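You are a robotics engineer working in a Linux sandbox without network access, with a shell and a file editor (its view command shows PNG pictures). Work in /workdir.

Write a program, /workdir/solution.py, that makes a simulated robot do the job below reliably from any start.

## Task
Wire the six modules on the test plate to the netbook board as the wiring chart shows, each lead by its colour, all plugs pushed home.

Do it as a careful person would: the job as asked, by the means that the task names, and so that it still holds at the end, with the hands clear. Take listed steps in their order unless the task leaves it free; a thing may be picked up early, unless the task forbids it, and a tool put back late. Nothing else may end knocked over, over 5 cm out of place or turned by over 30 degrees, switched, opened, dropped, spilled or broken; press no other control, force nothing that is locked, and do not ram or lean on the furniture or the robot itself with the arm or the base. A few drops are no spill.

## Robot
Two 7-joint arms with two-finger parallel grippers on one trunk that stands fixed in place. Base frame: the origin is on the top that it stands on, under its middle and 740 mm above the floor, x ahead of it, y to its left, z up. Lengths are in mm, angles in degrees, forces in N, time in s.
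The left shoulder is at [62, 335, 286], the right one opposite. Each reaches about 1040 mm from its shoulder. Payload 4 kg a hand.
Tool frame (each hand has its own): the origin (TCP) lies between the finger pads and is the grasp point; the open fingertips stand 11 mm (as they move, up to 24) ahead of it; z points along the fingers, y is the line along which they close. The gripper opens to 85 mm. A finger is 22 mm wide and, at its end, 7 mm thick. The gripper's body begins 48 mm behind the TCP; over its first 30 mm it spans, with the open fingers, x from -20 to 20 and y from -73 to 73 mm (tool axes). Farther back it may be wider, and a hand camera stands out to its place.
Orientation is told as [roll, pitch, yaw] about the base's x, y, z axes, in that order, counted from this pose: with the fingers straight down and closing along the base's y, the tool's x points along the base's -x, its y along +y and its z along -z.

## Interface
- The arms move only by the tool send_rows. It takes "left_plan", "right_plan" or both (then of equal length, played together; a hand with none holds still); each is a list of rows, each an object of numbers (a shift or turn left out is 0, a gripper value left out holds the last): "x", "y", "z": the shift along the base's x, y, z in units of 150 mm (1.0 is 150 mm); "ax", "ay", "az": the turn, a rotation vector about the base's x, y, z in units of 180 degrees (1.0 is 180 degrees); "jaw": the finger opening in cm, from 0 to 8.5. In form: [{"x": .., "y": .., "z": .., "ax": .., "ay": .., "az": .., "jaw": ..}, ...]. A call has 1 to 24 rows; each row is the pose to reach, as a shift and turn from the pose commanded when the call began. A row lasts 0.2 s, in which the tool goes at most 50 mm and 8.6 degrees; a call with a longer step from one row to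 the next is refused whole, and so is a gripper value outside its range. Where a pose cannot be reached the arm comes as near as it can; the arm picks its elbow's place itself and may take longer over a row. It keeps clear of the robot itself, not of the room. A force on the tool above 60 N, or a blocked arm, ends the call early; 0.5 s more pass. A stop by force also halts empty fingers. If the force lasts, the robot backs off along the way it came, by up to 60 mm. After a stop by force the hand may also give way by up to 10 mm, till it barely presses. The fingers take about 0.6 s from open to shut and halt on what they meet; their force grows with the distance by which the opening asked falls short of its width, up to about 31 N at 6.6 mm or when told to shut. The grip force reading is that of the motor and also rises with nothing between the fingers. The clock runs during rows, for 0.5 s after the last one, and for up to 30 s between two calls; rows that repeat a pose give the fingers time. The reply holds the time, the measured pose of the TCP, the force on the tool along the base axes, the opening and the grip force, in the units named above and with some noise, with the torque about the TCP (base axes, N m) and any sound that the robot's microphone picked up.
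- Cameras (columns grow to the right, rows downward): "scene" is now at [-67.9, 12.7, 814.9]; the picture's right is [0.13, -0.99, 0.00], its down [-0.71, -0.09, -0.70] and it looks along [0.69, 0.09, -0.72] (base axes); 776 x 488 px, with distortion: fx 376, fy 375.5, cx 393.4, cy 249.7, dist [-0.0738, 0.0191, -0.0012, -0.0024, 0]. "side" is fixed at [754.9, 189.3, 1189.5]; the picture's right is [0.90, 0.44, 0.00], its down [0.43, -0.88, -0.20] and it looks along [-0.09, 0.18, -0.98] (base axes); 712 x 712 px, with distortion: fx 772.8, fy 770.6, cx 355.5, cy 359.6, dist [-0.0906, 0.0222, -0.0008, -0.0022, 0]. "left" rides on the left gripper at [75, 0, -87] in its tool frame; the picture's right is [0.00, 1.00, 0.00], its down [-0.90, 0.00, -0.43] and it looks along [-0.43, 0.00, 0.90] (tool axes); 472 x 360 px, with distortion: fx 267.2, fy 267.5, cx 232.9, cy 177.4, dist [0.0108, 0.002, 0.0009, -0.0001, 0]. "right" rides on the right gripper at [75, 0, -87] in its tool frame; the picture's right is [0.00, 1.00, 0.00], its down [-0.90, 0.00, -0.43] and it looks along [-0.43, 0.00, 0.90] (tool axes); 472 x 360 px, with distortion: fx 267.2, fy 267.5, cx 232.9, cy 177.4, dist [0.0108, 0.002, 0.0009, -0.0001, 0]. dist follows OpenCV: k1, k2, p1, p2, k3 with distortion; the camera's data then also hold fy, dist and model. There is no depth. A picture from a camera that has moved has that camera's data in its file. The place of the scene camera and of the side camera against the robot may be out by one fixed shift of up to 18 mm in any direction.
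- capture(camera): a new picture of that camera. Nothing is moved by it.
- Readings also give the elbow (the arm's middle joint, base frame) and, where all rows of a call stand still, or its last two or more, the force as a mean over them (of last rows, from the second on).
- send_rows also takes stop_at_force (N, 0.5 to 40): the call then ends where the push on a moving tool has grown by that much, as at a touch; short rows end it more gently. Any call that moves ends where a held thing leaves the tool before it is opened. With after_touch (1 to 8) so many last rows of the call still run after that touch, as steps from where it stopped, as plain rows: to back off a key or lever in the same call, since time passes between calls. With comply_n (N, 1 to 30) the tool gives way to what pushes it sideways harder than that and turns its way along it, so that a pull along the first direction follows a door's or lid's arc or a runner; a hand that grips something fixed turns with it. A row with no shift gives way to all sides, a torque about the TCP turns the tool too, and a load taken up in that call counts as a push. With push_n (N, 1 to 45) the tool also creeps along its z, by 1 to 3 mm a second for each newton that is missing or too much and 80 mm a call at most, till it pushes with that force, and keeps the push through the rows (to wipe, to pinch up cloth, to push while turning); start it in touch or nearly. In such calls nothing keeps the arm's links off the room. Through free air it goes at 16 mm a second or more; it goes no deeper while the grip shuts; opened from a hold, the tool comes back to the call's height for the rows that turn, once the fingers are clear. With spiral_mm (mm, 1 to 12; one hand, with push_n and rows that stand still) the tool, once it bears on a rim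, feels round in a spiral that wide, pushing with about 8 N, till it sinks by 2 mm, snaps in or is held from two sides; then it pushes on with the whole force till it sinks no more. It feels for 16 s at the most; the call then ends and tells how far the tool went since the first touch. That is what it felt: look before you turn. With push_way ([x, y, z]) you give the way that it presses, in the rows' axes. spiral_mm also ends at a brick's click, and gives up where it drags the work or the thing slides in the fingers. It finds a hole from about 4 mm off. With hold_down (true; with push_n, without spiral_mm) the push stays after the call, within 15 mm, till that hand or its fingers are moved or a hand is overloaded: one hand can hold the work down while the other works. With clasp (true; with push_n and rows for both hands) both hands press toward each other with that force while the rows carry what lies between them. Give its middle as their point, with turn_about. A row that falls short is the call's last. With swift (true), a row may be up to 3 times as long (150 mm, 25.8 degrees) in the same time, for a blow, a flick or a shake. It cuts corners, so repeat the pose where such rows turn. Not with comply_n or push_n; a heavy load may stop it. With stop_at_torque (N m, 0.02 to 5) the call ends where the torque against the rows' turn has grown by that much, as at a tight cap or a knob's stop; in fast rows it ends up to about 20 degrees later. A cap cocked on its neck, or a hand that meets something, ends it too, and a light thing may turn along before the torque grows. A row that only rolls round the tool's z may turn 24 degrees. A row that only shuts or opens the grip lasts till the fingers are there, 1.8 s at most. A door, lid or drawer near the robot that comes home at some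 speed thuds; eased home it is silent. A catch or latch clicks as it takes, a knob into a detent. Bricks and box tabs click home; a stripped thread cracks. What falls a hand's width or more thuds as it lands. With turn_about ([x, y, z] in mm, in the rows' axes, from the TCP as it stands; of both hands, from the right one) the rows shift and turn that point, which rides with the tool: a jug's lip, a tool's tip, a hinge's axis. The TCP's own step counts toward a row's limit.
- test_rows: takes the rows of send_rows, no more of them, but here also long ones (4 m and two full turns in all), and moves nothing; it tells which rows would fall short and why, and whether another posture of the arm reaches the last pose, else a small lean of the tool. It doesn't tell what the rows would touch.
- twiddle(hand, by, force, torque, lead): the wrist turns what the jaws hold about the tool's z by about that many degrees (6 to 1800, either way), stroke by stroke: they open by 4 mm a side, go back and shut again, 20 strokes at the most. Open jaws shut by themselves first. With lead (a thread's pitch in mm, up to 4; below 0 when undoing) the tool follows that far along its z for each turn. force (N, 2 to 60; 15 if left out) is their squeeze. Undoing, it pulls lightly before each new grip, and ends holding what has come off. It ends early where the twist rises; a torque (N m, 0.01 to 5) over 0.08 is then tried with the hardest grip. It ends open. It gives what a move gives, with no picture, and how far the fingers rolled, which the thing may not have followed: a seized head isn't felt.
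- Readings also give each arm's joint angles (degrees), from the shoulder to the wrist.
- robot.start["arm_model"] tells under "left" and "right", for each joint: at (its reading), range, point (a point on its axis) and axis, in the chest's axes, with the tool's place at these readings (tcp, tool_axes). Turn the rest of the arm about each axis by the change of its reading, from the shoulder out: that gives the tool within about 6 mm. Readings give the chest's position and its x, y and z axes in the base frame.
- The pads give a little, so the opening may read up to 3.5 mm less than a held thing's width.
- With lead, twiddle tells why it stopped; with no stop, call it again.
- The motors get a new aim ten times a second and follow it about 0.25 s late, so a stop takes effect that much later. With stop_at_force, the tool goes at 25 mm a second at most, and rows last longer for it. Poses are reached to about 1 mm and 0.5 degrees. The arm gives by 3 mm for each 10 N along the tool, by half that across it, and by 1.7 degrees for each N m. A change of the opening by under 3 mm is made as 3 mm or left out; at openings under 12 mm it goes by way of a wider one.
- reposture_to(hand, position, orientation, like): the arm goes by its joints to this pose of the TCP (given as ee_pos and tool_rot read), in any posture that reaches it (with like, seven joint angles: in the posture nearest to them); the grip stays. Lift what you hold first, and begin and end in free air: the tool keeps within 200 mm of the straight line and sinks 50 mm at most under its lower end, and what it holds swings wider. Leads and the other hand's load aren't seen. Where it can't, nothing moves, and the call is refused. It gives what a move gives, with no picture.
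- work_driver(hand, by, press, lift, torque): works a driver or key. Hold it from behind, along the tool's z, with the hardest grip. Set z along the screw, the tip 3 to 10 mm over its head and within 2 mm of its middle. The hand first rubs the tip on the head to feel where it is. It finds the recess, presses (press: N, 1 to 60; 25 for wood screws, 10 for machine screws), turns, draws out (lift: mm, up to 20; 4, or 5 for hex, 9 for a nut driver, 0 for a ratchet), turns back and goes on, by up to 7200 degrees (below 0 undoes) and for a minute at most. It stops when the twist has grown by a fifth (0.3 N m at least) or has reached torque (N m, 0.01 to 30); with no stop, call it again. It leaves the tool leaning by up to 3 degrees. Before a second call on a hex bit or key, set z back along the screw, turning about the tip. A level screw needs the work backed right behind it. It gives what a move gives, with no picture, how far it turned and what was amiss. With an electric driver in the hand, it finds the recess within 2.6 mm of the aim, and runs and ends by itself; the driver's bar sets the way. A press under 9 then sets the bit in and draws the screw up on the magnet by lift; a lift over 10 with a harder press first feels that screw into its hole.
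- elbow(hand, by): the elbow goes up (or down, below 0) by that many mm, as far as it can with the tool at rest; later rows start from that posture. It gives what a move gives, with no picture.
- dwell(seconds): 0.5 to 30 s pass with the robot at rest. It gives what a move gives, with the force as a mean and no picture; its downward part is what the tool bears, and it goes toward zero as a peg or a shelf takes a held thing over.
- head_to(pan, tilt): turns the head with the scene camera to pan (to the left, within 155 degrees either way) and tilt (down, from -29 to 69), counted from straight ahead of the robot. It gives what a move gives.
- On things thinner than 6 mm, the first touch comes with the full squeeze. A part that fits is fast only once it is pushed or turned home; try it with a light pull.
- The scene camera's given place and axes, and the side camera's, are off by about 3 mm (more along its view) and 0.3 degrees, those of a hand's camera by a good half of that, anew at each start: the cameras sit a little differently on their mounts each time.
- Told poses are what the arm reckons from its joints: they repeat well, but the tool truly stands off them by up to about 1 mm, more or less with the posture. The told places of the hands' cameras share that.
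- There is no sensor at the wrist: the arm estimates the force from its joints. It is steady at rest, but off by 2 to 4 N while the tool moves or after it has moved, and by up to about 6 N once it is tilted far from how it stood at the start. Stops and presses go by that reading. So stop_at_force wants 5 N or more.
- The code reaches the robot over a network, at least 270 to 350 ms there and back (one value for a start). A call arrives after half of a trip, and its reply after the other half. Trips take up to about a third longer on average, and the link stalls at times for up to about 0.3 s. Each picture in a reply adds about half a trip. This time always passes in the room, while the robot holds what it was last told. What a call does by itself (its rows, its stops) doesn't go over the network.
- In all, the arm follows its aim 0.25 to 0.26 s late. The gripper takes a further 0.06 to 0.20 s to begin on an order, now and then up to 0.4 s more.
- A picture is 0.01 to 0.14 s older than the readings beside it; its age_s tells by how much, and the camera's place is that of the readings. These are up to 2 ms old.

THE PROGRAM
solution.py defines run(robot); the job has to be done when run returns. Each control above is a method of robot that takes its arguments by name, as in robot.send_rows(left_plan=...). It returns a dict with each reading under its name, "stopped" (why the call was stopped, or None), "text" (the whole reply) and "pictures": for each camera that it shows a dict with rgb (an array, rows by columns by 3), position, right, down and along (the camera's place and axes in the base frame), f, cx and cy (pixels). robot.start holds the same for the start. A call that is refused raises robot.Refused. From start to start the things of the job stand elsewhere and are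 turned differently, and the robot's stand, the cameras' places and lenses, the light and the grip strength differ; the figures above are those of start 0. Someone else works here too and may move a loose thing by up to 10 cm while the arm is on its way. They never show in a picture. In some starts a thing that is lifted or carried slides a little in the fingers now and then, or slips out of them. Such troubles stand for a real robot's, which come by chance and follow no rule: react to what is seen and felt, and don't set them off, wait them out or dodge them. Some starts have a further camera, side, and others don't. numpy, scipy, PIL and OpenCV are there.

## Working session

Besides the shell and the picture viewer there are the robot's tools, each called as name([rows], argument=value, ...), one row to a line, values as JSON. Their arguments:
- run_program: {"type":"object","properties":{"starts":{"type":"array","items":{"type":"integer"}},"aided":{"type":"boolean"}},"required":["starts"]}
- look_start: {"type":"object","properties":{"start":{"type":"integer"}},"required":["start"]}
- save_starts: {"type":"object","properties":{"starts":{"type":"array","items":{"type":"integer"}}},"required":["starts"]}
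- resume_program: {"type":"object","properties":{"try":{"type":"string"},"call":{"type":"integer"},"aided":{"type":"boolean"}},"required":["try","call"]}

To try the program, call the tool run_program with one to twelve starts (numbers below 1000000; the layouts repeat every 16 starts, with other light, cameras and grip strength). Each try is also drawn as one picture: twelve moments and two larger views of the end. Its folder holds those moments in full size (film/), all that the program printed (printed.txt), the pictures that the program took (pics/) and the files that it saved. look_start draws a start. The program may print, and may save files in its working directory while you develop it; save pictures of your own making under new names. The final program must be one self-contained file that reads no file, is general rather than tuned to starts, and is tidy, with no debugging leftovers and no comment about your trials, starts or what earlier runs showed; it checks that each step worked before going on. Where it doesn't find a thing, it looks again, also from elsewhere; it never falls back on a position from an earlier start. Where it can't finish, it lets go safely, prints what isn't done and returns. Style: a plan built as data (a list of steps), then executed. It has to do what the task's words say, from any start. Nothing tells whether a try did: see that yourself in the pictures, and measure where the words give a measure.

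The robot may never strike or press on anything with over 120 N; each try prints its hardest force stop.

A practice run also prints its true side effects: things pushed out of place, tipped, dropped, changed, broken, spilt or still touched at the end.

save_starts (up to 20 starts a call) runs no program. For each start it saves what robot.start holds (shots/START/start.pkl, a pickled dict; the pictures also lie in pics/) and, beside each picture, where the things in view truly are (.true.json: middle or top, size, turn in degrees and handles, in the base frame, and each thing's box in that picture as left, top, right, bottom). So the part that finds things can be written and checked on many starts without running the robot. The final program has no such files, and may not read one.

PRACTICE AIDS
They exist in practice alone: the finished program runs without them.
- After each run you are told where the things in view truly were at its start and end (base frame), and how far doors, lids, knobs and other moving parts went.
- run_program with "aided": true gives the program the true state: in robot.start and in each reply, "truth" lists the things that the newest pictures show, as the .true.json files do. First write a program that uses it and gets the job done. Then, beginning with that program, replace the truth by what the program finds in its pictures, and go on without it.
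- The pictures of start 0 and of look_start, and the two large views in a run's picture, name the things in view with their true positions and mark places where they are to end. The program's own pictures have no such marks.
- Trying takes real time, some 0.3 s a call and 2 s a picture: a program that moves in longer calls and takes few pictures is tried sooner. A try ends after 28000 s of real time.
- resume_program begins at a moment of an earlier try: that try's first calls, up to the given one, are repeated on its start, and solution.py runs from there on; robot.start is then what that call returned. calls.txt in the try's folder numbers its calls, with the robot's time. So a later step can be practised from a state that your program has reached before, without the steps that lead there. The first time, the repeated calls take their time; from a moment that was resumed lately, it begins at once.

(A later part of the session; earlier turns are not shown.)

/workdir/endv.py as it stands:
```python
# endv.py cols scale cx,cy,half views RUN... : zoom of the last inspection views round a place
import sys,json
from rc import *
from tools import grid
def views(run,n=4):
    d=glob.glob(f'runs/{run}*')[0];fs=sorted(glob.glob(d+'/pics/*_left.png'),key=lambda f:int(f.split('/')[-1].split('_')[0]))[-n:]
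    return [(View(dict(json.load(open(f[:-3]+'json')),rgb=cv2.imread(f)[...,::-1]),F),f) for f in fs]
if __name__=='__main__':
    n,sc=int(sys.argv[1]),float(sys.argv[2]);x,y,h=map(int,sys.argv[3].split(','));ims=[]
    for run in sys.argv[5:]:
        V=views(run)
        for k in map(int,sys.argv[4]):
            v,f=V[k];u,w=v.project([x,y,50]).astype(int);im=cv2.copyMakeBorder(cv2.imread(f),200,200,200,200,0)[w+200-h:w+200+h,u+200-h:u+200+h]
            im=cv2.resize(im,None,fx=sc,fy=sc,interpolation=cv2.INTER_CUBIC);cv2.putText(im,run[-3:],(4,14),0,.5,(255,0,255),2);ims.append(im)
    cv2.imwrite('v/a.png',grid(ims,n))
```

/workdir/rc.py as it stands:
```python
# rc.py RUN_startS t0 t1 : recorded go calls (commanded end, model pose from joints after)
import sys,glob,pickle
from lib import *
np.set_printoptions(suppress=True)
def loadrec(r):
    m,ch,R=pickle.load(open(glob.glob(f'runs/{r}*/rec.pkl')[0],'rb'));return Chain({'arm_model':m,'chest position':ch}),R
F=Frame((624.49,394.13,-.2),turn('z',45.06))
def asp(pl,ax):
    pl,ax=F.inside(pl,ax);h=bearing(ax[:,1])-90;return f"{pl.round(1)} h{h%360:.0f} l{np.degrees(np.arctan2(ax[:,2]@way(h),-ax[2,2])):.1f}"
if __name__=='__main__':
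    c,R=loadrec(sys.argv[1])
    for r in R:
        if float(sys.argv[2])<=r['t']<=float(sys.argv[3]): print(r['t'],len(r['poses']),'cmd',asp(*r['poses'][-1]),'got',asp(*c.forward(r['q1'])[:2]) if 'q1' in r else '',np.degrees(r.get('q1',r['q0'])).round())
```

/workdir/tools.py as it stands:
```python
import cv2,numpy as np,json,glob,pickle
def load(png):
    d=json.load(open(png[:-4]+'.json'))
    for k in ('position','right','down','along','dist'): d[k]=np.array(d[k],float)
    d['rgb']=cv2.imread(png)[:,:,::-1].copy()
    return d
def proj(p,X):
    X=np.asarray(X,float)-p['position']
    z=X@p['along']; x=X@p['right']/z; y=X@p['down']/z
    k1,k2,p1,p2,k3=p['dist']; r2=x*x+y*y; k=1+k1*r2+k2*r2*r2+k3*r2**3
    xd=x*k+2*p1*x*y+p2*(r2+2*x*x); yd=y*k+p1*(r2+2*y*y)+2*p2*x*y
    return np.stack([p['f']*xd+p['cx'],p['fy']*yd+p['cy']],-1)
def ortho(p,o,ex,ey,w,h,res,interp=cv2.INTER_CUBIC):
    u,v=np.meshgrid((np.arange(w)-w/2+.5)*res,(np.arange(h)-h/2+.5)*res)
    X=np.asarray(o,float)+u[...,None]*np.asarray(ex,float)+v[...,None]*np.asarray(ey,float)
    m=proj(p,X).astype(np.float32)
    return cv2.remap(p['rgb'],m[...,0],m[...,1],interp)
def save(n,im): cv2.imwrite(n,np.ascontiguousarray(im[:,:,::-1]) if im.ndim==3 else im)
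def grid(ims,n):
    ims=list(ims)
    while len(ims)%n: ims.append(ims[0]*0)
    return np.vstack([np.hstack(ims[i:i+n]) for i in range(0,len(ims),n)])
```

run_program(starts=[630,632,633,634,635,636,637,638,639,640,641,642])

```text
start 630: the program ran to its end; ended at 1402 s after 697 calls; force stops 0; side effects: none; picture: runs/052_start630/film.png
truly, at the start (base frame, mm): white lead middle [797.0, 629.0, 2.0]; white plug middle [879.0, 526.0, 5.0], turned 39.0 degrees; white plug middle [714.0, 731.0, 5.0], turned 39.0 degrees; green lead middle [396.0, 159.0, 2.0]; green plug middle [485.0, 58.0, 6.0], turned 42.0 degrees; green plug middle [307.0, 259.0, 6.0], turned 42.0 degrees; blue lead middle [706.0, 618.0, 2.0]; blue plug middle [815.0, 544.0, 5.0], turned 56.0 degrees; blue plug middle [597.0, 691.0, 5.0], turned 56.0 degrees; yellow lead middle [495.0, 232.0, 2.0]; yellow plug middle [596.0, 148.0, 6.0], turned 50.0 degrees; yellow plug middle [394.0, 316.0, 6.0], turned 50.0 degrees; orange lead middle [458.0, 197.0, 2.0]; orange plug middle [550.0, 103.0, 5.0], turned 45.0 degrees; orange plug middle [366.0, 290.0, 5.0], turned 44.0 degrees; red lead middle [841.0, 649.0, 2.0]
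truly, at the end (base frame, mm): white lead middle [581.0, 375.0, 73.0]; white plug middle [647.0, 416.0, 38.0], turned -136.0 degrees; white plug middle [503.0, 374.0, 38.0], turned 45.0 degrees; green lead middle [604.0, 340.0, 66.0]; green plug middle [643.0, 330.0, 36.0], turned 15.0 degrees; green plug middle [554.0, 323.0, 36.0], turned 0.0 degrees; blue lead middle [595.0, 305.0, 58.0]; blue plug middle [602.0, 371.0, 38.0], turned 46.0 degrees; blue plug middle [604.0, 272.0, 38.0], turned 45.0 degrees; yellow lead middle [600.0, 450.0, 78.0]; yellow plug middle [561.0, 412.0, 37.0], turned 105.0 degrees; yellow plug middle [644.0, 516.0, 37.0], turned 74.0 degrees; orange lead middle [708.0, 410.0, 54.0]; orange plug middle [688.0, 375.0, 38.0], turned -135.0 degrees; orange plug middle [695.0, 465.0, 38.0], turned 45.0 degrees; red lead middle [678.0, 442.0, 77.0]
Trying to wire the blue lead: the plug does not go home
Trying to wire the blue lead: the free end had to be laid out anew

start 632: the program ran to its end; ended at 1175 s after 556 calls; force stops 0; side effects: none; picture: runs/052_start632/film.png
truly, at the start (base frame, mm): white lead middle [741.0, 607.0, 2.0]; white plug middle [853.0, 537.0, 5.0], turned 63.0 degrees; white plug middle [639.0, 689.0, 5.0], turned 50.0 degrees; green lead middle [393.0, 158.0, 2.0]; green plug middle [464.0, 44.0, 6.0], turned 32.0 degrees; green plug middle [321.0, 271.0, 6.0], turned 32.0 degrees; blue lead middle [773.0, 559.0, 3.0]; blue plug middle [882.0, 485.0, 5.0], turned 61.0 degrees; blue plug middle [674.0, 645.0, 6.0], turned 45.0 degrees; yellow lead middle [483.0, 254.0, 2.0]; yellow plug middle [569.0, 155.0, 6.0], turned 41.0 degrees; yellow plug middle [395.0, 353.0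, 6.0], turned 41.0 degrees; orange lead middle [433.0, 186.0, 2.0]; orange plug middle [504.0, 76.0, 5.0], turned 33.0 degrees; orange plug middle [360.0, 296.0, 5.0], turned 33.0 degrees; red lead middle [765.0, 663.0, 2.0]
truly, at the end (base frame, mm): white lead middle [581.0, 376.0, 82.0]; white plug middle [647.0, 417.0, 38.0], turned -136.0 degrees; white plug middle [503.0, 374.0, 38.0], turned 45.0 degrees; green lead middle [586.0, 304.0, 74.0]; green plug middle [643.0, 330.0, 35.0], turned 15.0 degrees; green plug middle [554.0, 323.0, 35.0], turned -30.0 degrees; blue lead middle [593.0, 309.0, 67.0]; blue plug middle [602.0, 372.0, 38.0], turned 45.0 degrees; blue plug middle [605.0, 272.0, 38.0], turned 45.0 degrees; yellow lead middle [610.0, 443.0, 75.0]; yellow plug middle [644.0, 516.0, 37.0], turned -105.0 degrees; yellow plug middle [561.0, 412.0, 37.0], turned -74.0 degrees; orange lead middle [704.0, 405.0, 55.0]; orange plug middle [688.0, 375.0, 38.0], turned -135.0 degrees; orange plug middle [695.0, 464.0, 39.0], turned 45.0 degrees; red lead middle [675.0, 441.0, 76.0]

start 633: the program ran to its end; ended at 1175 s after 564 calls; force stops 0; side effects: none; picture: runs/052_start633/film.png
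truly, at the start (base frame, mm): white lead middle [817.0, 570.0, 2.0]; white plug middle [907.0, 475.0, 5.0], turned 44.0 degrees; white plug middle [719.0, 659.0, 5.0], turned 50.0 degrees; green lead middle [393.0, 270.0, 2.0]; green plug middle [500.0, 190.0, 6.0], turned 52.0 degrees; green plug middle [289.0, 354.0, 6.0], turned 47.0 degrees; blue lead middle [749.0, 596.0, 2.0]; blue plug middle [848.0, 511.0, 5.0], turned 54.0 degrees; blue plug middle [678.0, 703.0, 5.0], turned 20.0 degrees; yellow lead middle [499.0, 224.0, 2.0]; yellow plug middle [588.0, 127.0, 6.0], turned 42.0 degrees; yellow plug middle [410.0, 321.0, 6.0], turned 42.0 degrees; orange lead middle [445.0, 193.0, 3.0]; orange plug middle [522.0, 87.0, 5.0], turned 36.0 degrees; orange plug middle [372.0, 303.0, 5.0], turned 31.0 degrees; red lead middle [866.0, 622.0, 2.0]
truly, at the end (base frame, mm): white lead middle [583.0, 376.0, 77.0]; white plug middle [647.0, 417.0, 38.0], turned -137.0 degrees; white plug middle [504.0, 374.0, 39.0], turned 45.0 degrees; green lead middle [588.0, 304.0, 74.0]; green plug middle [643.0, 330.0, 35.0], turned 15.0 degrees; green plug middle [554.0, 323.0, 35.0], turned -30.0 degrees; blue lead middle [596.0, 305.0, 60.0]; blue plug middle [605.0, 272.0, 38.0], turned -136.0 degrees; blue plug middle [602.0, 371.0, 38.0], turned -134.0 degrees; yellow lead middle [601.0, 448.0, 78.0]; yellow plug middle [561.0, 412.0, 37.0], turned 105.0 degrees; yellow plug middle [644.0, 515.0, 37.0], turned 74.0 degrees; orange lead middle [709.0, 413.0, 56.0]; orange plug middle [695.0, 465.0, 38.0], turned -135.0 degrees; orange plug middle [688.0, 376.0, 38.0], turned 45.0 degrees; red lead middle [676.0, 441.0, 76.0]

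start 634: the program ran to its end; ended at 1298 s after 643 calls; force stops 0; side effects: none; picture: runs/052_start634/film.png
truly, at the start (base frame, mm): white lead middle [827.0, 568.0, 2.0]; white plug middle [918.0, 473.0, 5.0], turned 44.0 degrees; white plug middle [735.0, 662.0, 5.0], turned 44.0 degrees; green lead middle [333.0, 262.0, 2.0]; green plug middle [429.0, 168.0, 6.0], turned 46.0 degrees; green plug middle [237.0, 355.0, 6.0], turned 46.0 degrees; blue lead middle [772.0, 565.0, 2.0]; blue plug middle [865.0, 472.0, 5.0], turned 45.0 degrees; blue plug middle [679.0, 657.0, 5.0], turned 45.0 degrees; yellow lead middle [467.0, 261.0, 2.0]; yellow plug middle [569.0, 177.0, 6.0], turned 51.0 degrees; yellow plug middle [365.0, 345.0, 6.0], turned 51.0 degrees; orange lead middle [443.0, 232.0, 2.0]; orange plug middle [540.0, 144.0, 5.0], turned 48.0 degrees; orange plug middle [345.0, 319.0, 5.0], turned 48.0 degrees; red lead middle [753.0, 674.0, 2.0]
truly, at the end (base frame, mm): white lead middle [577.0, 409.0, 74.0]; white plug middle [647.0, 417.0, 38.0], turned -135.0 degrees; white plug middle [503.0, 374.0, 38.0], turned 45.0 degrees; green lead middle [610.0, 338.0, 64.0]; green plug middle [554.0, 323.0, 35.0], turned -165.0 degrees; green plug middle [643.0, 330.0, 35.0], turned -165.0 degrees; blue lead middle [595.0, 303.0, 63.0]; blue plug middle [602.0, 371.0, 38.0], turned 46.0 degrees; blue plug middle [604.0, 272.0, 38.0], turned 45.0 degrees; yellow lead middle [600.0, 448.0, 79.0]; yellow plug middle [561.0, 412.0, 38.0], turned 105.0 degrees; yellow plug middle [644.0, 515.0, 38.0], turned 75.0 degrees; orange lead middle [700.0, 406.0, 53.0]; orange plug middle [688.0, 376.0, 38.0], turned -135.0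 degrees; orange plug middle [695.0, 464.0, 38.0], turned 45.0 degrees; red lead middle [677.0, 441.0, 77.0]
Trying to wire the green lead: the hand has no room

start 635: the program ran to its end; ended at 1152 s after 553 calls; force stops 0; side effects: none; picture: runs/052_start635/film.png
truly, at the start (base frame, mm): white lead middle [821.0, 557.0, 2.0]; white plug middle [913.0, 463.0, 5.0], turned 45.0 degrees; white plug middle [729.0, 651.0, 5.0], turned 45.0 degrees; green lead middle [388.0, 273.0, 2.0]; green plug middle [463.0, 162.0, 6.0], turned 34.0 degrees; green plug middle [312.0, 384.0, 6.0], turned 34.0 degrees; blue lead middle [766.0, 550.0, 2.0]; blue plug middle [859.0, 457.0, 5.0], turned 45.0 degrees; blue plug middle [673.0, 642.0, 5.0], turned 45.0 degrees; yellow lead middle [454.0, 289.0, 2.0]; yellow plug middle [546.0, 195.0, 6.0], turned 45.0 degrees; yellow plug middle [361.0, 382.0, 6.0], turned 44.0 degrees; orange lead middle [460.0, 209.0, 2.0]; orange plug middle [543.0, 106.0, 5.0], turned 39.0 degrees; orange plug middle [377.0, 310.0, 5.0], turned 39.0 degrees; red lead middle [827.0, 600.0, 2.0]
truly, at the end (base frame, mm): white lead middle [580.0, 374.0, 75.0]; white plug middle [647.0, 416.0, 38.0], turned -135.0 degrees; white plug middle [503.0, 374.0, 38.0], turned 46.0 degrees; green lead middle [606.0, 333.0, 62.0]; green plug middle [643.0, 330.0, 35.0], turned 15.0 degrees; green plug middle [554.0, 323.0, 36.0], turned 1.0 degrees; blue lead middle [607.0, 309.0, 53.0]; blue plug middle [602.0, 371.0, 38.0], turned 46.0 degrees; blue plug middle [605.0, 272.0, 38.0], turned 45.0 degrees; yellow lead middle [600.0, 449.0, 78.0]; yellow plug middle [561.0, 412.0, 37.0], turned 105.0 degrees;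 yellow plug middle [644.0, 515.0, 39.0], turned 75.0 degrees; orange lead middle [710.0, 410.0, 55.0]; orange plug middle [695.0, 465.0, 38.0], turned -136.0 degrees; orange plug middle [688.0, 375.0, 38.0], turned 45.0 degrees; red lead middle [678.0, 444.0, 77.0]

start 636: the program ran to its end; ended at 1178 s after 568 calls; force stops 0; side effects: none; picture: runs/052_start636/film.png
truly, at the start (base frame, mm): white lead middle [815.0, 584.0, 2.0]; white plug middle [915.0, 497.0, 5.0], turned 49.0 degrees; white plug middle [716.0, 670.0, 5.0], turned 49.0 degrees; green lead middle [382.0, 192.0, 2.0]; green plug middle [489.0, 111.0, 6.0], turned 53.0 degrees; green plug middle [275.0, 272.0, 6.0], turned 53.0 degrees; blue lead middle [770.0, 552.0, 2.0]; blue plug middle [856.0, 453.0, 5.0], turned 41.0 degrees; blue plug middle [684.0, 652.0, 5.0], turned 41.0 degrees; yellow lead middle [390.0, 312.0, 2.0]; yellow plug middle [499.0, 237.0, 6.0], turned 55.0 degrees; yellow plug middle [282.0, 387.0, 6.0], turned 55.0 degrees; orange lead middle [492.0, 218.0, 2.0]; orange plug middle [609.0, 158.0, 5.0], turned 63.0 degrees; orange plug middle [375.0, 277.0, 5.0], turned 63.0 degrees; red lead middle [863.0, 627.0, 2.0]
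truly, at the end (base frame, mm): white lead middle [582.0, 372.0, 74.0]; white plug middle [647.0, 416.0, 38.0], turned -135.0 degrees; white plug middle [503.0, 374.0, 38.0], turned 45.0 degrees; green lead middle [604.0, 341.0, 65.0]; green plug middle [643.0, 331.0, 35.0], turned 15.0 degrees; green plug middle [554.0, 323.0, 35.0], turned 1.0 degrees; blue lead middle [595.0, 305.0, 58.0]; blue plug middle [602.0, 371.0, 39.0], turned 45.0 degrees; blue plug middle [605.0, 272.0, 38.0], turned 45.0 degrees; yellow lead middle [603.0, 447.0, 79.0]; yellow plug middle [561.0, 412.0, 38.0], turned 105.0 degrees; yellow plug middle [644.0, 515.0, 39.0], turned 75.0 degrees; orange lead middle [704.0, 405.0, 54.0]; orange plug middle [695.0, 465.0, 38.0], turned -137.0 degrees; orange plug middle [688.0, 376.0, 38.0], turned 45.0 degrees; red lead middle [678.0, 442.0, 77.0]

start 637: the program ran to its end; ended at 1263 s after 600 calls; force stops 0; side effects: none; picture: runs/052_start637/film.png
truly, at the start (base frame, mm): white lead middle [797.0, 620.0, 2.0]; white plug middle [872.0, 511.0, 5.0], turned 35.0 degrees; white plug middle [723.0, 728.0, 5.0], turned 35.0 degrees; green lead middle [337.0, 238.0, 2.0]; green plug middle [436.0, 148.0, 6.0], turned 48.0 degrees; green plug middle [238.0, 328.0, 6.0], turned 48.0 degrees; blue lead middle [708.0, 638.0, 2.0]; blue plug middle [779.0, 527.0, 5.0], turned 33.0 degrees; blue plug middle [636.0, 748.0, 5.0], turned 33.0 degrees; yellow lead middle [399.0, 270.0, 2.0]; yellow plug middle [513.0, 203.0, 6.0], turned 60.0 degrees; yellow plug middle [285.0, 337.0, 6.0], turned 60.0 degrees; orange lead middle [419.0, 208.0, 2.0]; orange plug middle [528.0, 134.0, 5.0], turned 56.0 degrees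; orange plug middle [310.0, 282.0, 5.0], turned 56.0 degrees; red lead middle [766.0, 691.0, 2.0]
truly, at the end (base frame, mm): white lead middle [583.0, 374.0, 76.0]; white plug middle [647.0, 417.0, 38.0], turned -136.0 degrees; white plug middle [503.0, 374.0, 38.0], turned 46.0 degrees; green lead middle [603.0, 343.0, 72.0]; green plug middle [643.0, 330.0, 36.0], turned 15.0 degrees; green plug middle [554.0, 323.0, 36.0], turned 1.0 degrees; blue lead middle [597.0, 304.0, 56.0]; blue plug middle [605.0, 272.0, 38.0], turned -135.0 degrees; blue plug middle [602.0, 371.0, 38.0], turned -134.0 degrees; yellow lead middle [598.0, 450.0, 77.0]; yellow plug middle [561.0, 412.0, 38.0], turned 105.0 degrees; yellow plug middle [644.0, 516.0, 37.0], turned 75.0 degrees; orange lead middle [708.0, 404.0, 56.0]; orange plug middle [695.0, 464.0, 38.0], turned -135.0 degrees; orange plug middle [688.0, 376.0, 38.0], turned 45.0 degrees; red lead middle [675.0, 442.0, 77.0]

start 638: the program ran to its end; ended at 1347 s after 624 calls; force stops 0; side effects: none; picture: runs/052_start638/film.png
truly, at the start (base frame, mm): white lead middle [812.0, 572.0, 2.0]; white plug middle [908.0, 482.0, 5.0], turned 47.0 degrees; white plug middle [715.0, 662.0, 5.0], turned 47.0 degrees; green lead middle [405.0, 165.0, 2.0]; green plug middle [508.0, 79.0, 6.0], turned 50.0 degrees; green plug middle [302.0, 251.0, 6.0], turned 50.0 degrees; blue lead middle [690.0, 640.0, 2.0]; blue plug middle [795.0, 560.0, 5.0], turned 53.0 degrees; blue plug middle [585.0, 720.0, 5.0], turned 53.0 degrees; yellow lead middle [471.0, 253.0, 2.0]; yellow plug middle [569.0, 166.0, 6.0], turned 49.0 degrees; yellow plug middle [372.0, 340.0, 6.0], turned 48.0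 degrees; orange lead middle [454.0, 196.0, 2.0]; orange plug middle [539.0, 96.0, 5.0], turned 41.0 degrees; orange plug middle [368.0, 296.0, 5.0], turned 41.0 degrees; red lead middle [797.0, 663.0, 2.0]
truly, at the end (base frame, mm): white lead middle [579.0, 387.0, 85.0]; white plug middle [647.0, 417.0, 38.0], turned -135.0 degrees; white plug middle [503.0, 374.0, 38.0], turned 45.0 degrees; green lead middle [596.0, 307.0, 81.0]; green plug middle [643.0, 330.0, 35.0], turned 15.0 degrees; green plug middle [554.0, 323.0, 35.0], turned -14.0 degrees; blue lead middle [587.0, 338.0, 77.0]; blue plug middle [605.0, 273.0, 38.0], turned 45.0 degrees; blue plug middle [602.0, 371.0, 38.0], turned -135.0 degrees; yellow lead middle [595.0, 451.0, 69.0]; yellow plug middle [561.0, 413.0, 38.0], turned 105.0 degrees; yellow plug middle [644.0, 516.0, 37.0], turned 75.0 degrees; orange lead middle [717.0, 417.0, 66.0]; orange plug middle [688.0, 376.0, 38.0], turned -135.0 degrees; orange plug middle [695.0, 464.0, 38.0], turned 45.0 degrees; red lead middle [679.0, 443.0, 78.0]
Trying to wire the blue lead: stopped in row 4 (left hand): the held thing left the tool; the commanded pose is now the measured one
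Trying to wire the blue lead: the free end had to be laid out anew

start 639: the program ran to its end; ended at 1163 s after 550 calls; force stops 0; side effects: none; picture: runs/052_start639/film.png
truly, at the start (base frame, mm): white lead middle [800.0, 583.0, 2.0]; white plug middle [884.0, 482.0, 5.0], turned 37.0 degrees; white plug middle [721.0, 687.0, 5.0], turned 32.0 degrees; green lead middle [387.0, 228.0, 2.0]; green plug middle [482.0, 134.0, 6.0], turned 42.0 degrees; green plug middle [289.0, 319.0, 6.0], turned 44.0 degrees; blue lead middle [737.0, 544.0, 2.0]; blue plug middle [840.0, 462.0, 5.0], turned 52.0 degrees; blue plug middle [633.0, 625.0, 5.0], turned 52.0 degrees; yellow lead middle [447.0, 280.0, 2.0]; yellow plug middle [527.0, 176.0, 6.0], turned 38.0 degrees; yellow plug middle [366.0, 383.0, 6.0], turned 38.0 degrees; orange lead middle [429.0, 182.0, 4.0]; orange plug middle [509.0, 78.0, 5.0], turned 39.0 degrees; orange plug middle [350.0, 287.0, 5.0], turned 37.0 degrees; red lead middle [801.0, 636.0, 3.0]
truly, at the end (base frame, mm): white lead middle [583.0, 382.0, 86.0]; white plug middle [647.0, 417.0, 38.0], turned -135.0 degrees; white plug middle [503.0, 374.0, 38.0], turned 46.0 degrees; green lead middle [593.0, 306.0, 67.0]; green plug middle [643.0, 330.0, 35.0], turned 16.0 degrees; green plug middle [554.0, 323.0, 35.0], turned 0.0 degrees; blue lead middle [611.0, 339.0, 83.0]; blue plug middle [605.0, 272.0, 38.0], turned 45.0 degrees; blue plug middle [602.0, 371.0, 38.0], turned -136.0 degrees; yellow lead middle [601.0, 448.0, 78.0]; yellow plug middle [561.0, 412.0, 37.0], turned 105.0 degrees; yellow plug middle [644.0, 515.0, 37.0], turned 75.0 degrees; orange lead middle [717.0, 419.0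, 68.0]; orange plug middle [695.0, 465.0, 38.0], turned -136.0 degrees; orange plug middle [688.0, 375.0, 38.0], turned 45.0 degrees; red lead middle [672.0, 436.0, 67.0]

start 640: the program ran to its end; ended at 1101 s after 534 calls; force stops 0; side effects: none; picture: runs/052_start640/film.png
truly, at the start (base frame, mm): white lead middle [824.0, 570.0, 2.0]; white plug middle [904.0, 465.0, 5.0], turned 37.0 degrees; white plug middle [744.0, 674.0, 5.0], turned 37.0 degrees; green lead middle [368.0, 275.0, 2.0]; green plug middle [442.0, 163.0, 6.0], turned 33.0 degrees; green plug middle [295.0, 387.0, 6.0], turned 32.0 degrees; blue lead middle [754.0, 578.0, 2.0]; blue plug middle [854.0, 494.0, 5.0], turned 50.0 degrees; blue plug middle [653.0, 662.0, 5.0], turned 50.0 degrees; yellow lead middle [464.0, 286.0, 2.0]; yellow plug middle [539.0, 178.0, 6.0], turned 35.0 degrees; yellow plug middle [389.0, 394.0, 6.0], turned 35.0 degrees; orange lead middle [423.0, 181.0, 3.0]; orange plug middle [480.0, 63.0, 5.0], turned 28.0 degrees; orange plug middle [380.0, 305.0, 5.0], turned 14.0 degrees; red lead middle [790.0, 663.0, 2.0]
truly, at the end (base frame, mm): white lead middle [582.0, 396.0, 71.0]; white plug middle [503.0, 374.0, 38.0], turned 44.0 degrees; white plug middle [647.0, 417.0, 38.0], turned 45.0 degrees; green lead middle [596.0, 310.0, 64.0]; green plug middle [643.0, 330.0, 35.0], turned 14.0 degrees; green plug middle [554.0, 323.0, 35.0], turned 15.0 degrees; blue lead middle [595.0, 323.0, 61.0]; blue plug middle [602.0, 372.0, 38.0], turned 45.0 degrees; blue plug middle [604.0, 272.0, 38.0], turned 45.0 degrees; yellow lead middle [596.0, 450.0, 70.0]; yellow plug middle [644.0, 515.0, 37.0], turned -91.0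 degrees; yellow plug middle [561.0, 412.0, 39.0], turned -75.0 degrees; orange lead middle [714.0, 411.0, 58.0]; orange plug middle [688.0, 376.0, 38.0], turned -135.0 degrees; orange plug middle [695.0, 464.0, 38.0], turned 45.0 degrees; red lead middle [679.0, 443.0, 78.0]

start 641: the program ran to its end; ended at 1174 s after 564 calls; force stops 0; side effects: none; picture: runs/052_start641/film.png
truly, at the start (base frame, mm): white lead middle [830.0, 602.0, 2.0]; white plug middle [899.0, 490.0, 5.0], turned 32.0 degrees; white plug middle [760.0, 714.0, 5.0], turned 32.0 degrees; green lead middle [368.0, 246.0, 2.0]; green plug middle [470.0, 159.0, 6.0], turned 50.0 degrees; green plug middle [265.0, 332.0, 6.0], turned 50.0 degrees; blue lead middle [774.0, 559.0, 2.0]; blue plug middle [868.0, 467.0, 5.0], turned 46.0 degrees; blue plug middle [680.0, 650.0, 5.0], turned 46.0 degrees; yellow lead middle [489.0, 249.0, 2.0]; yellow plug middle [578.0, 152.0, 6.0], turned 43.0 degrees; yellow plug middle [399.0, 346.0, 6.0], turned 43.0 degrees; orange lead middle [406.0, 256.0, 2.0]; orange plug middle [505.0, 169.0, 5.0], turned 49.0 degrees; orange plug middle [306.0, 342.0, 5.0], turned 49.0 degrees; red lead middle [730.0, 660.0, 2.0]
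truly, at the end (base frame, mm): white lead middle [583.0, 376.0, 80.0]; white plug middle [647.0, 416.0, 38.0], turned -135.0 degrees; white plug middle [503.0, 374.0, 38.0], turned 45.0 degrees; green lead middle [605.0, 341.0, 66.0]; green plug middle [643.0, 330.0, 35.0], turned 15.0 degrees; green plug middle [554.0, 323.0, 35.0], turned 1.0 degrees; blue lead middle [597.0, 304.0, 57.0]; blue plug middle [602.0, 371.0, 38.0], turned 46.0 degrees; blue plug middle [604.0, 272.0, 39.0], turned 45.0 degrees; yellow lead middle [594.0, 445.0, 64.0]; yellow plug middle [644.0, 515.0, 38.0], turned -90.0 degrees; yellow plug middle [561.0, 412.0, 37.0], turned -75.0 degrees; orange lead middle [705.0, 406.0, 55.0]; orange plug middle [688.0, 376.0, 38.0], turned -135.0 degrees; orange plug middle [695.0, 464.0, 38.0], turned 45.0 degrees; red lead middle [672.0, 434.0, 68.0]

start 642: the program ran to its end; ended at 1134 s after 553 calls; force stops 0; side effects: none; picture: runs/052_start642/film.png
truly, at the start (base frame, mm): white lead middle [817.0, 571.0, 2.0]; white plug middle [917.0, 486.0, 5.0], turned 50.0 degrees; white plug middle [716.0, 656.0, 5.0], turned 50.0 degrees; green lead middle [330.0, 245.0, 2.0]; green plug middle [423.0, 148.0, 6.0], turned 44.0 degrees; green plug middle [237.0, 341.0, 6.0], turned 43.0 degrees; blue lead middle [732.0, 568.0, 2.0]; blue plug middle [843.0, 497.0, 5.0], turned 58.0 degrees; blue plug middle [621.0, 638.0, 5.0], turned 58.0 degrees; yellow lead middle [395.0, 295.0, 2.0]; yellow plug middle [505.0, 222.0, 6.0], turned 57.0 degrees; yellow plug middle [284.0, 367.0, 6.0], turned 57.0 degrees; orange lead middle [406.0, 225.0, 2.0]; orange plug middle [514.0, 151.0, 5.0], turned 57.0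 degrees; orange plug middle [303.0, 307.0, 5.0], turned 48.0 degrees; red lead middle [840.0, 633.0, 2.0]
truly, at the end (base frame, mm): white lead middle [582.0, 394.0, 73.0]; white plug middle [503.0, 374.0, 39.0], turned 45.0 degrees; white plug middle [647.0, 417.0, 38.0], turned 45.0 degrees; green lead middle [603.0, 339.0, 64.0]; green plug middle [643.0, 330.0, 35.0], turned 15.0 degrees; green plug middle [554.0, 323.0, 35.0], turned 0.0 degrees; blue lead middle [596.0, 304.0, 60.0]; blue plug middle [602.0, 371.0, 38.0], turned 45.0 degrees; blue plug middle [604.0, 272.0, 38.0], turned 45.0 degrees; yellow lead middle [603.0, 447.0, 79.0]; yellow plug middle [561.0, 412.0, 37.0], turned 105.0 degrees; yellow plug middle [645.0, 515.0, 38.0], turned 75.0 degrees; orange lead middle [709.0, 407.0, 56.0]; orange plug middle [688.0, 376.0, 38.0], turned -135.0 degrees; orange plug middle [695.0, 465.0, 38.0], turned 44.0 degrees; red lead middle [676.0, 441.0, 76.0]
```

```bash
cd /workdir; cmp solution.py clean_052.py && cmp solution.py runs/052_start642/solution.py && echo unchanged; grep -c "Not done\|leant" runs/052_*/printed.txt | tr '\n' ' '; python3 endv.py 4 1.0 0,0,160 1 $(cd runs; ls -d 052_*)
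```

```text
unchanged
runs/052_start630/printed.txt:0 runs/052_start632/printed.txt:0 runs/052_start633/printed.txt:0 runs/052_start634/printed.txt:0 runs/052_start635/printed.txt:0 runs/052_start636/printed.txt:0 runs/052_start637/printed.txt:0 runs/052_start638/printed.txt:0 runs/052_start639/printed.txt:0 runs/052_start640/printed.txt:0 runs/052_start641/printed.txt:0 runs/052_start642/printed.txt:0 
```

View /workdir/v/a.png

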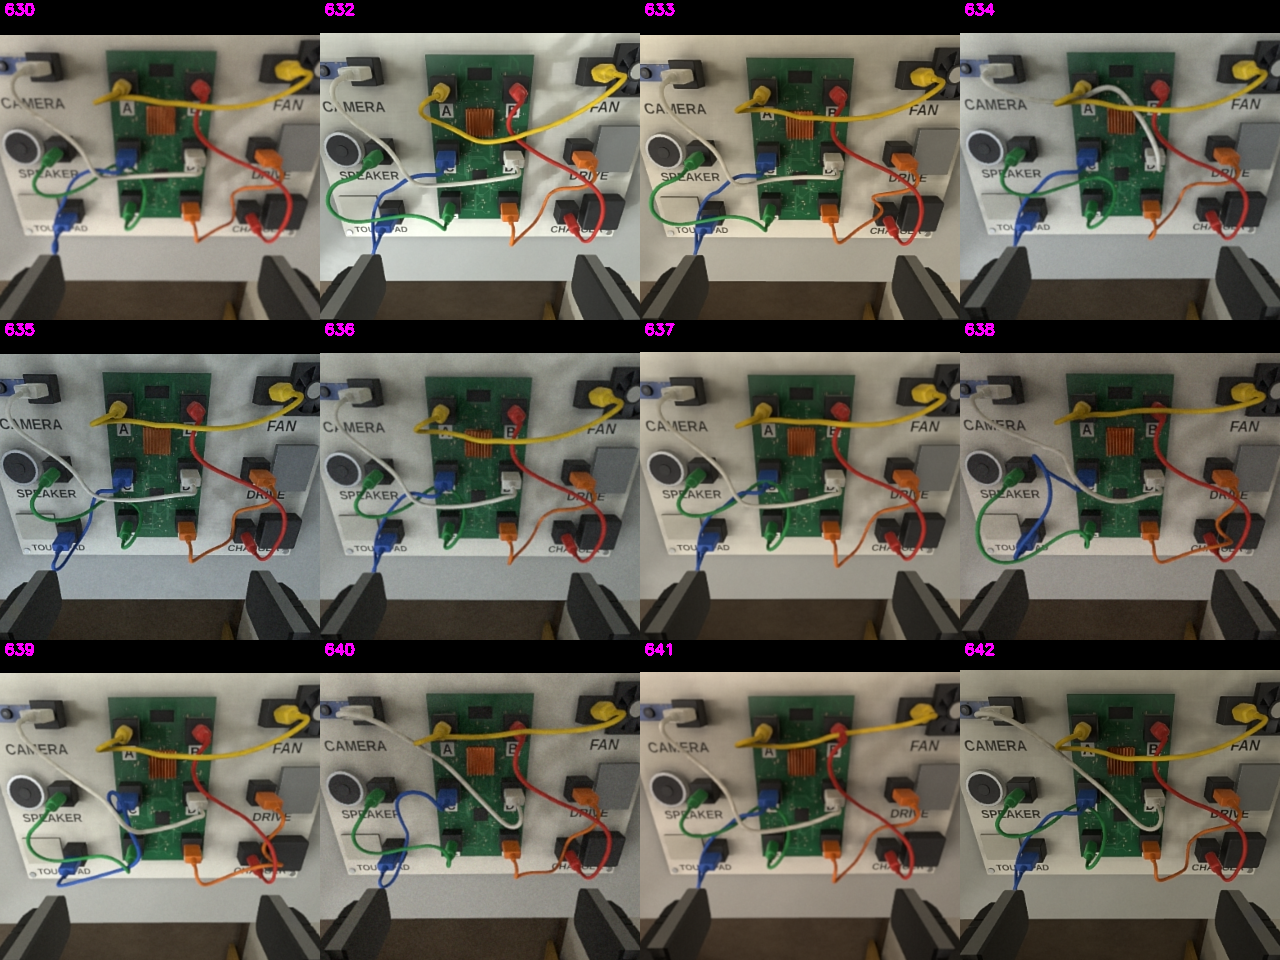

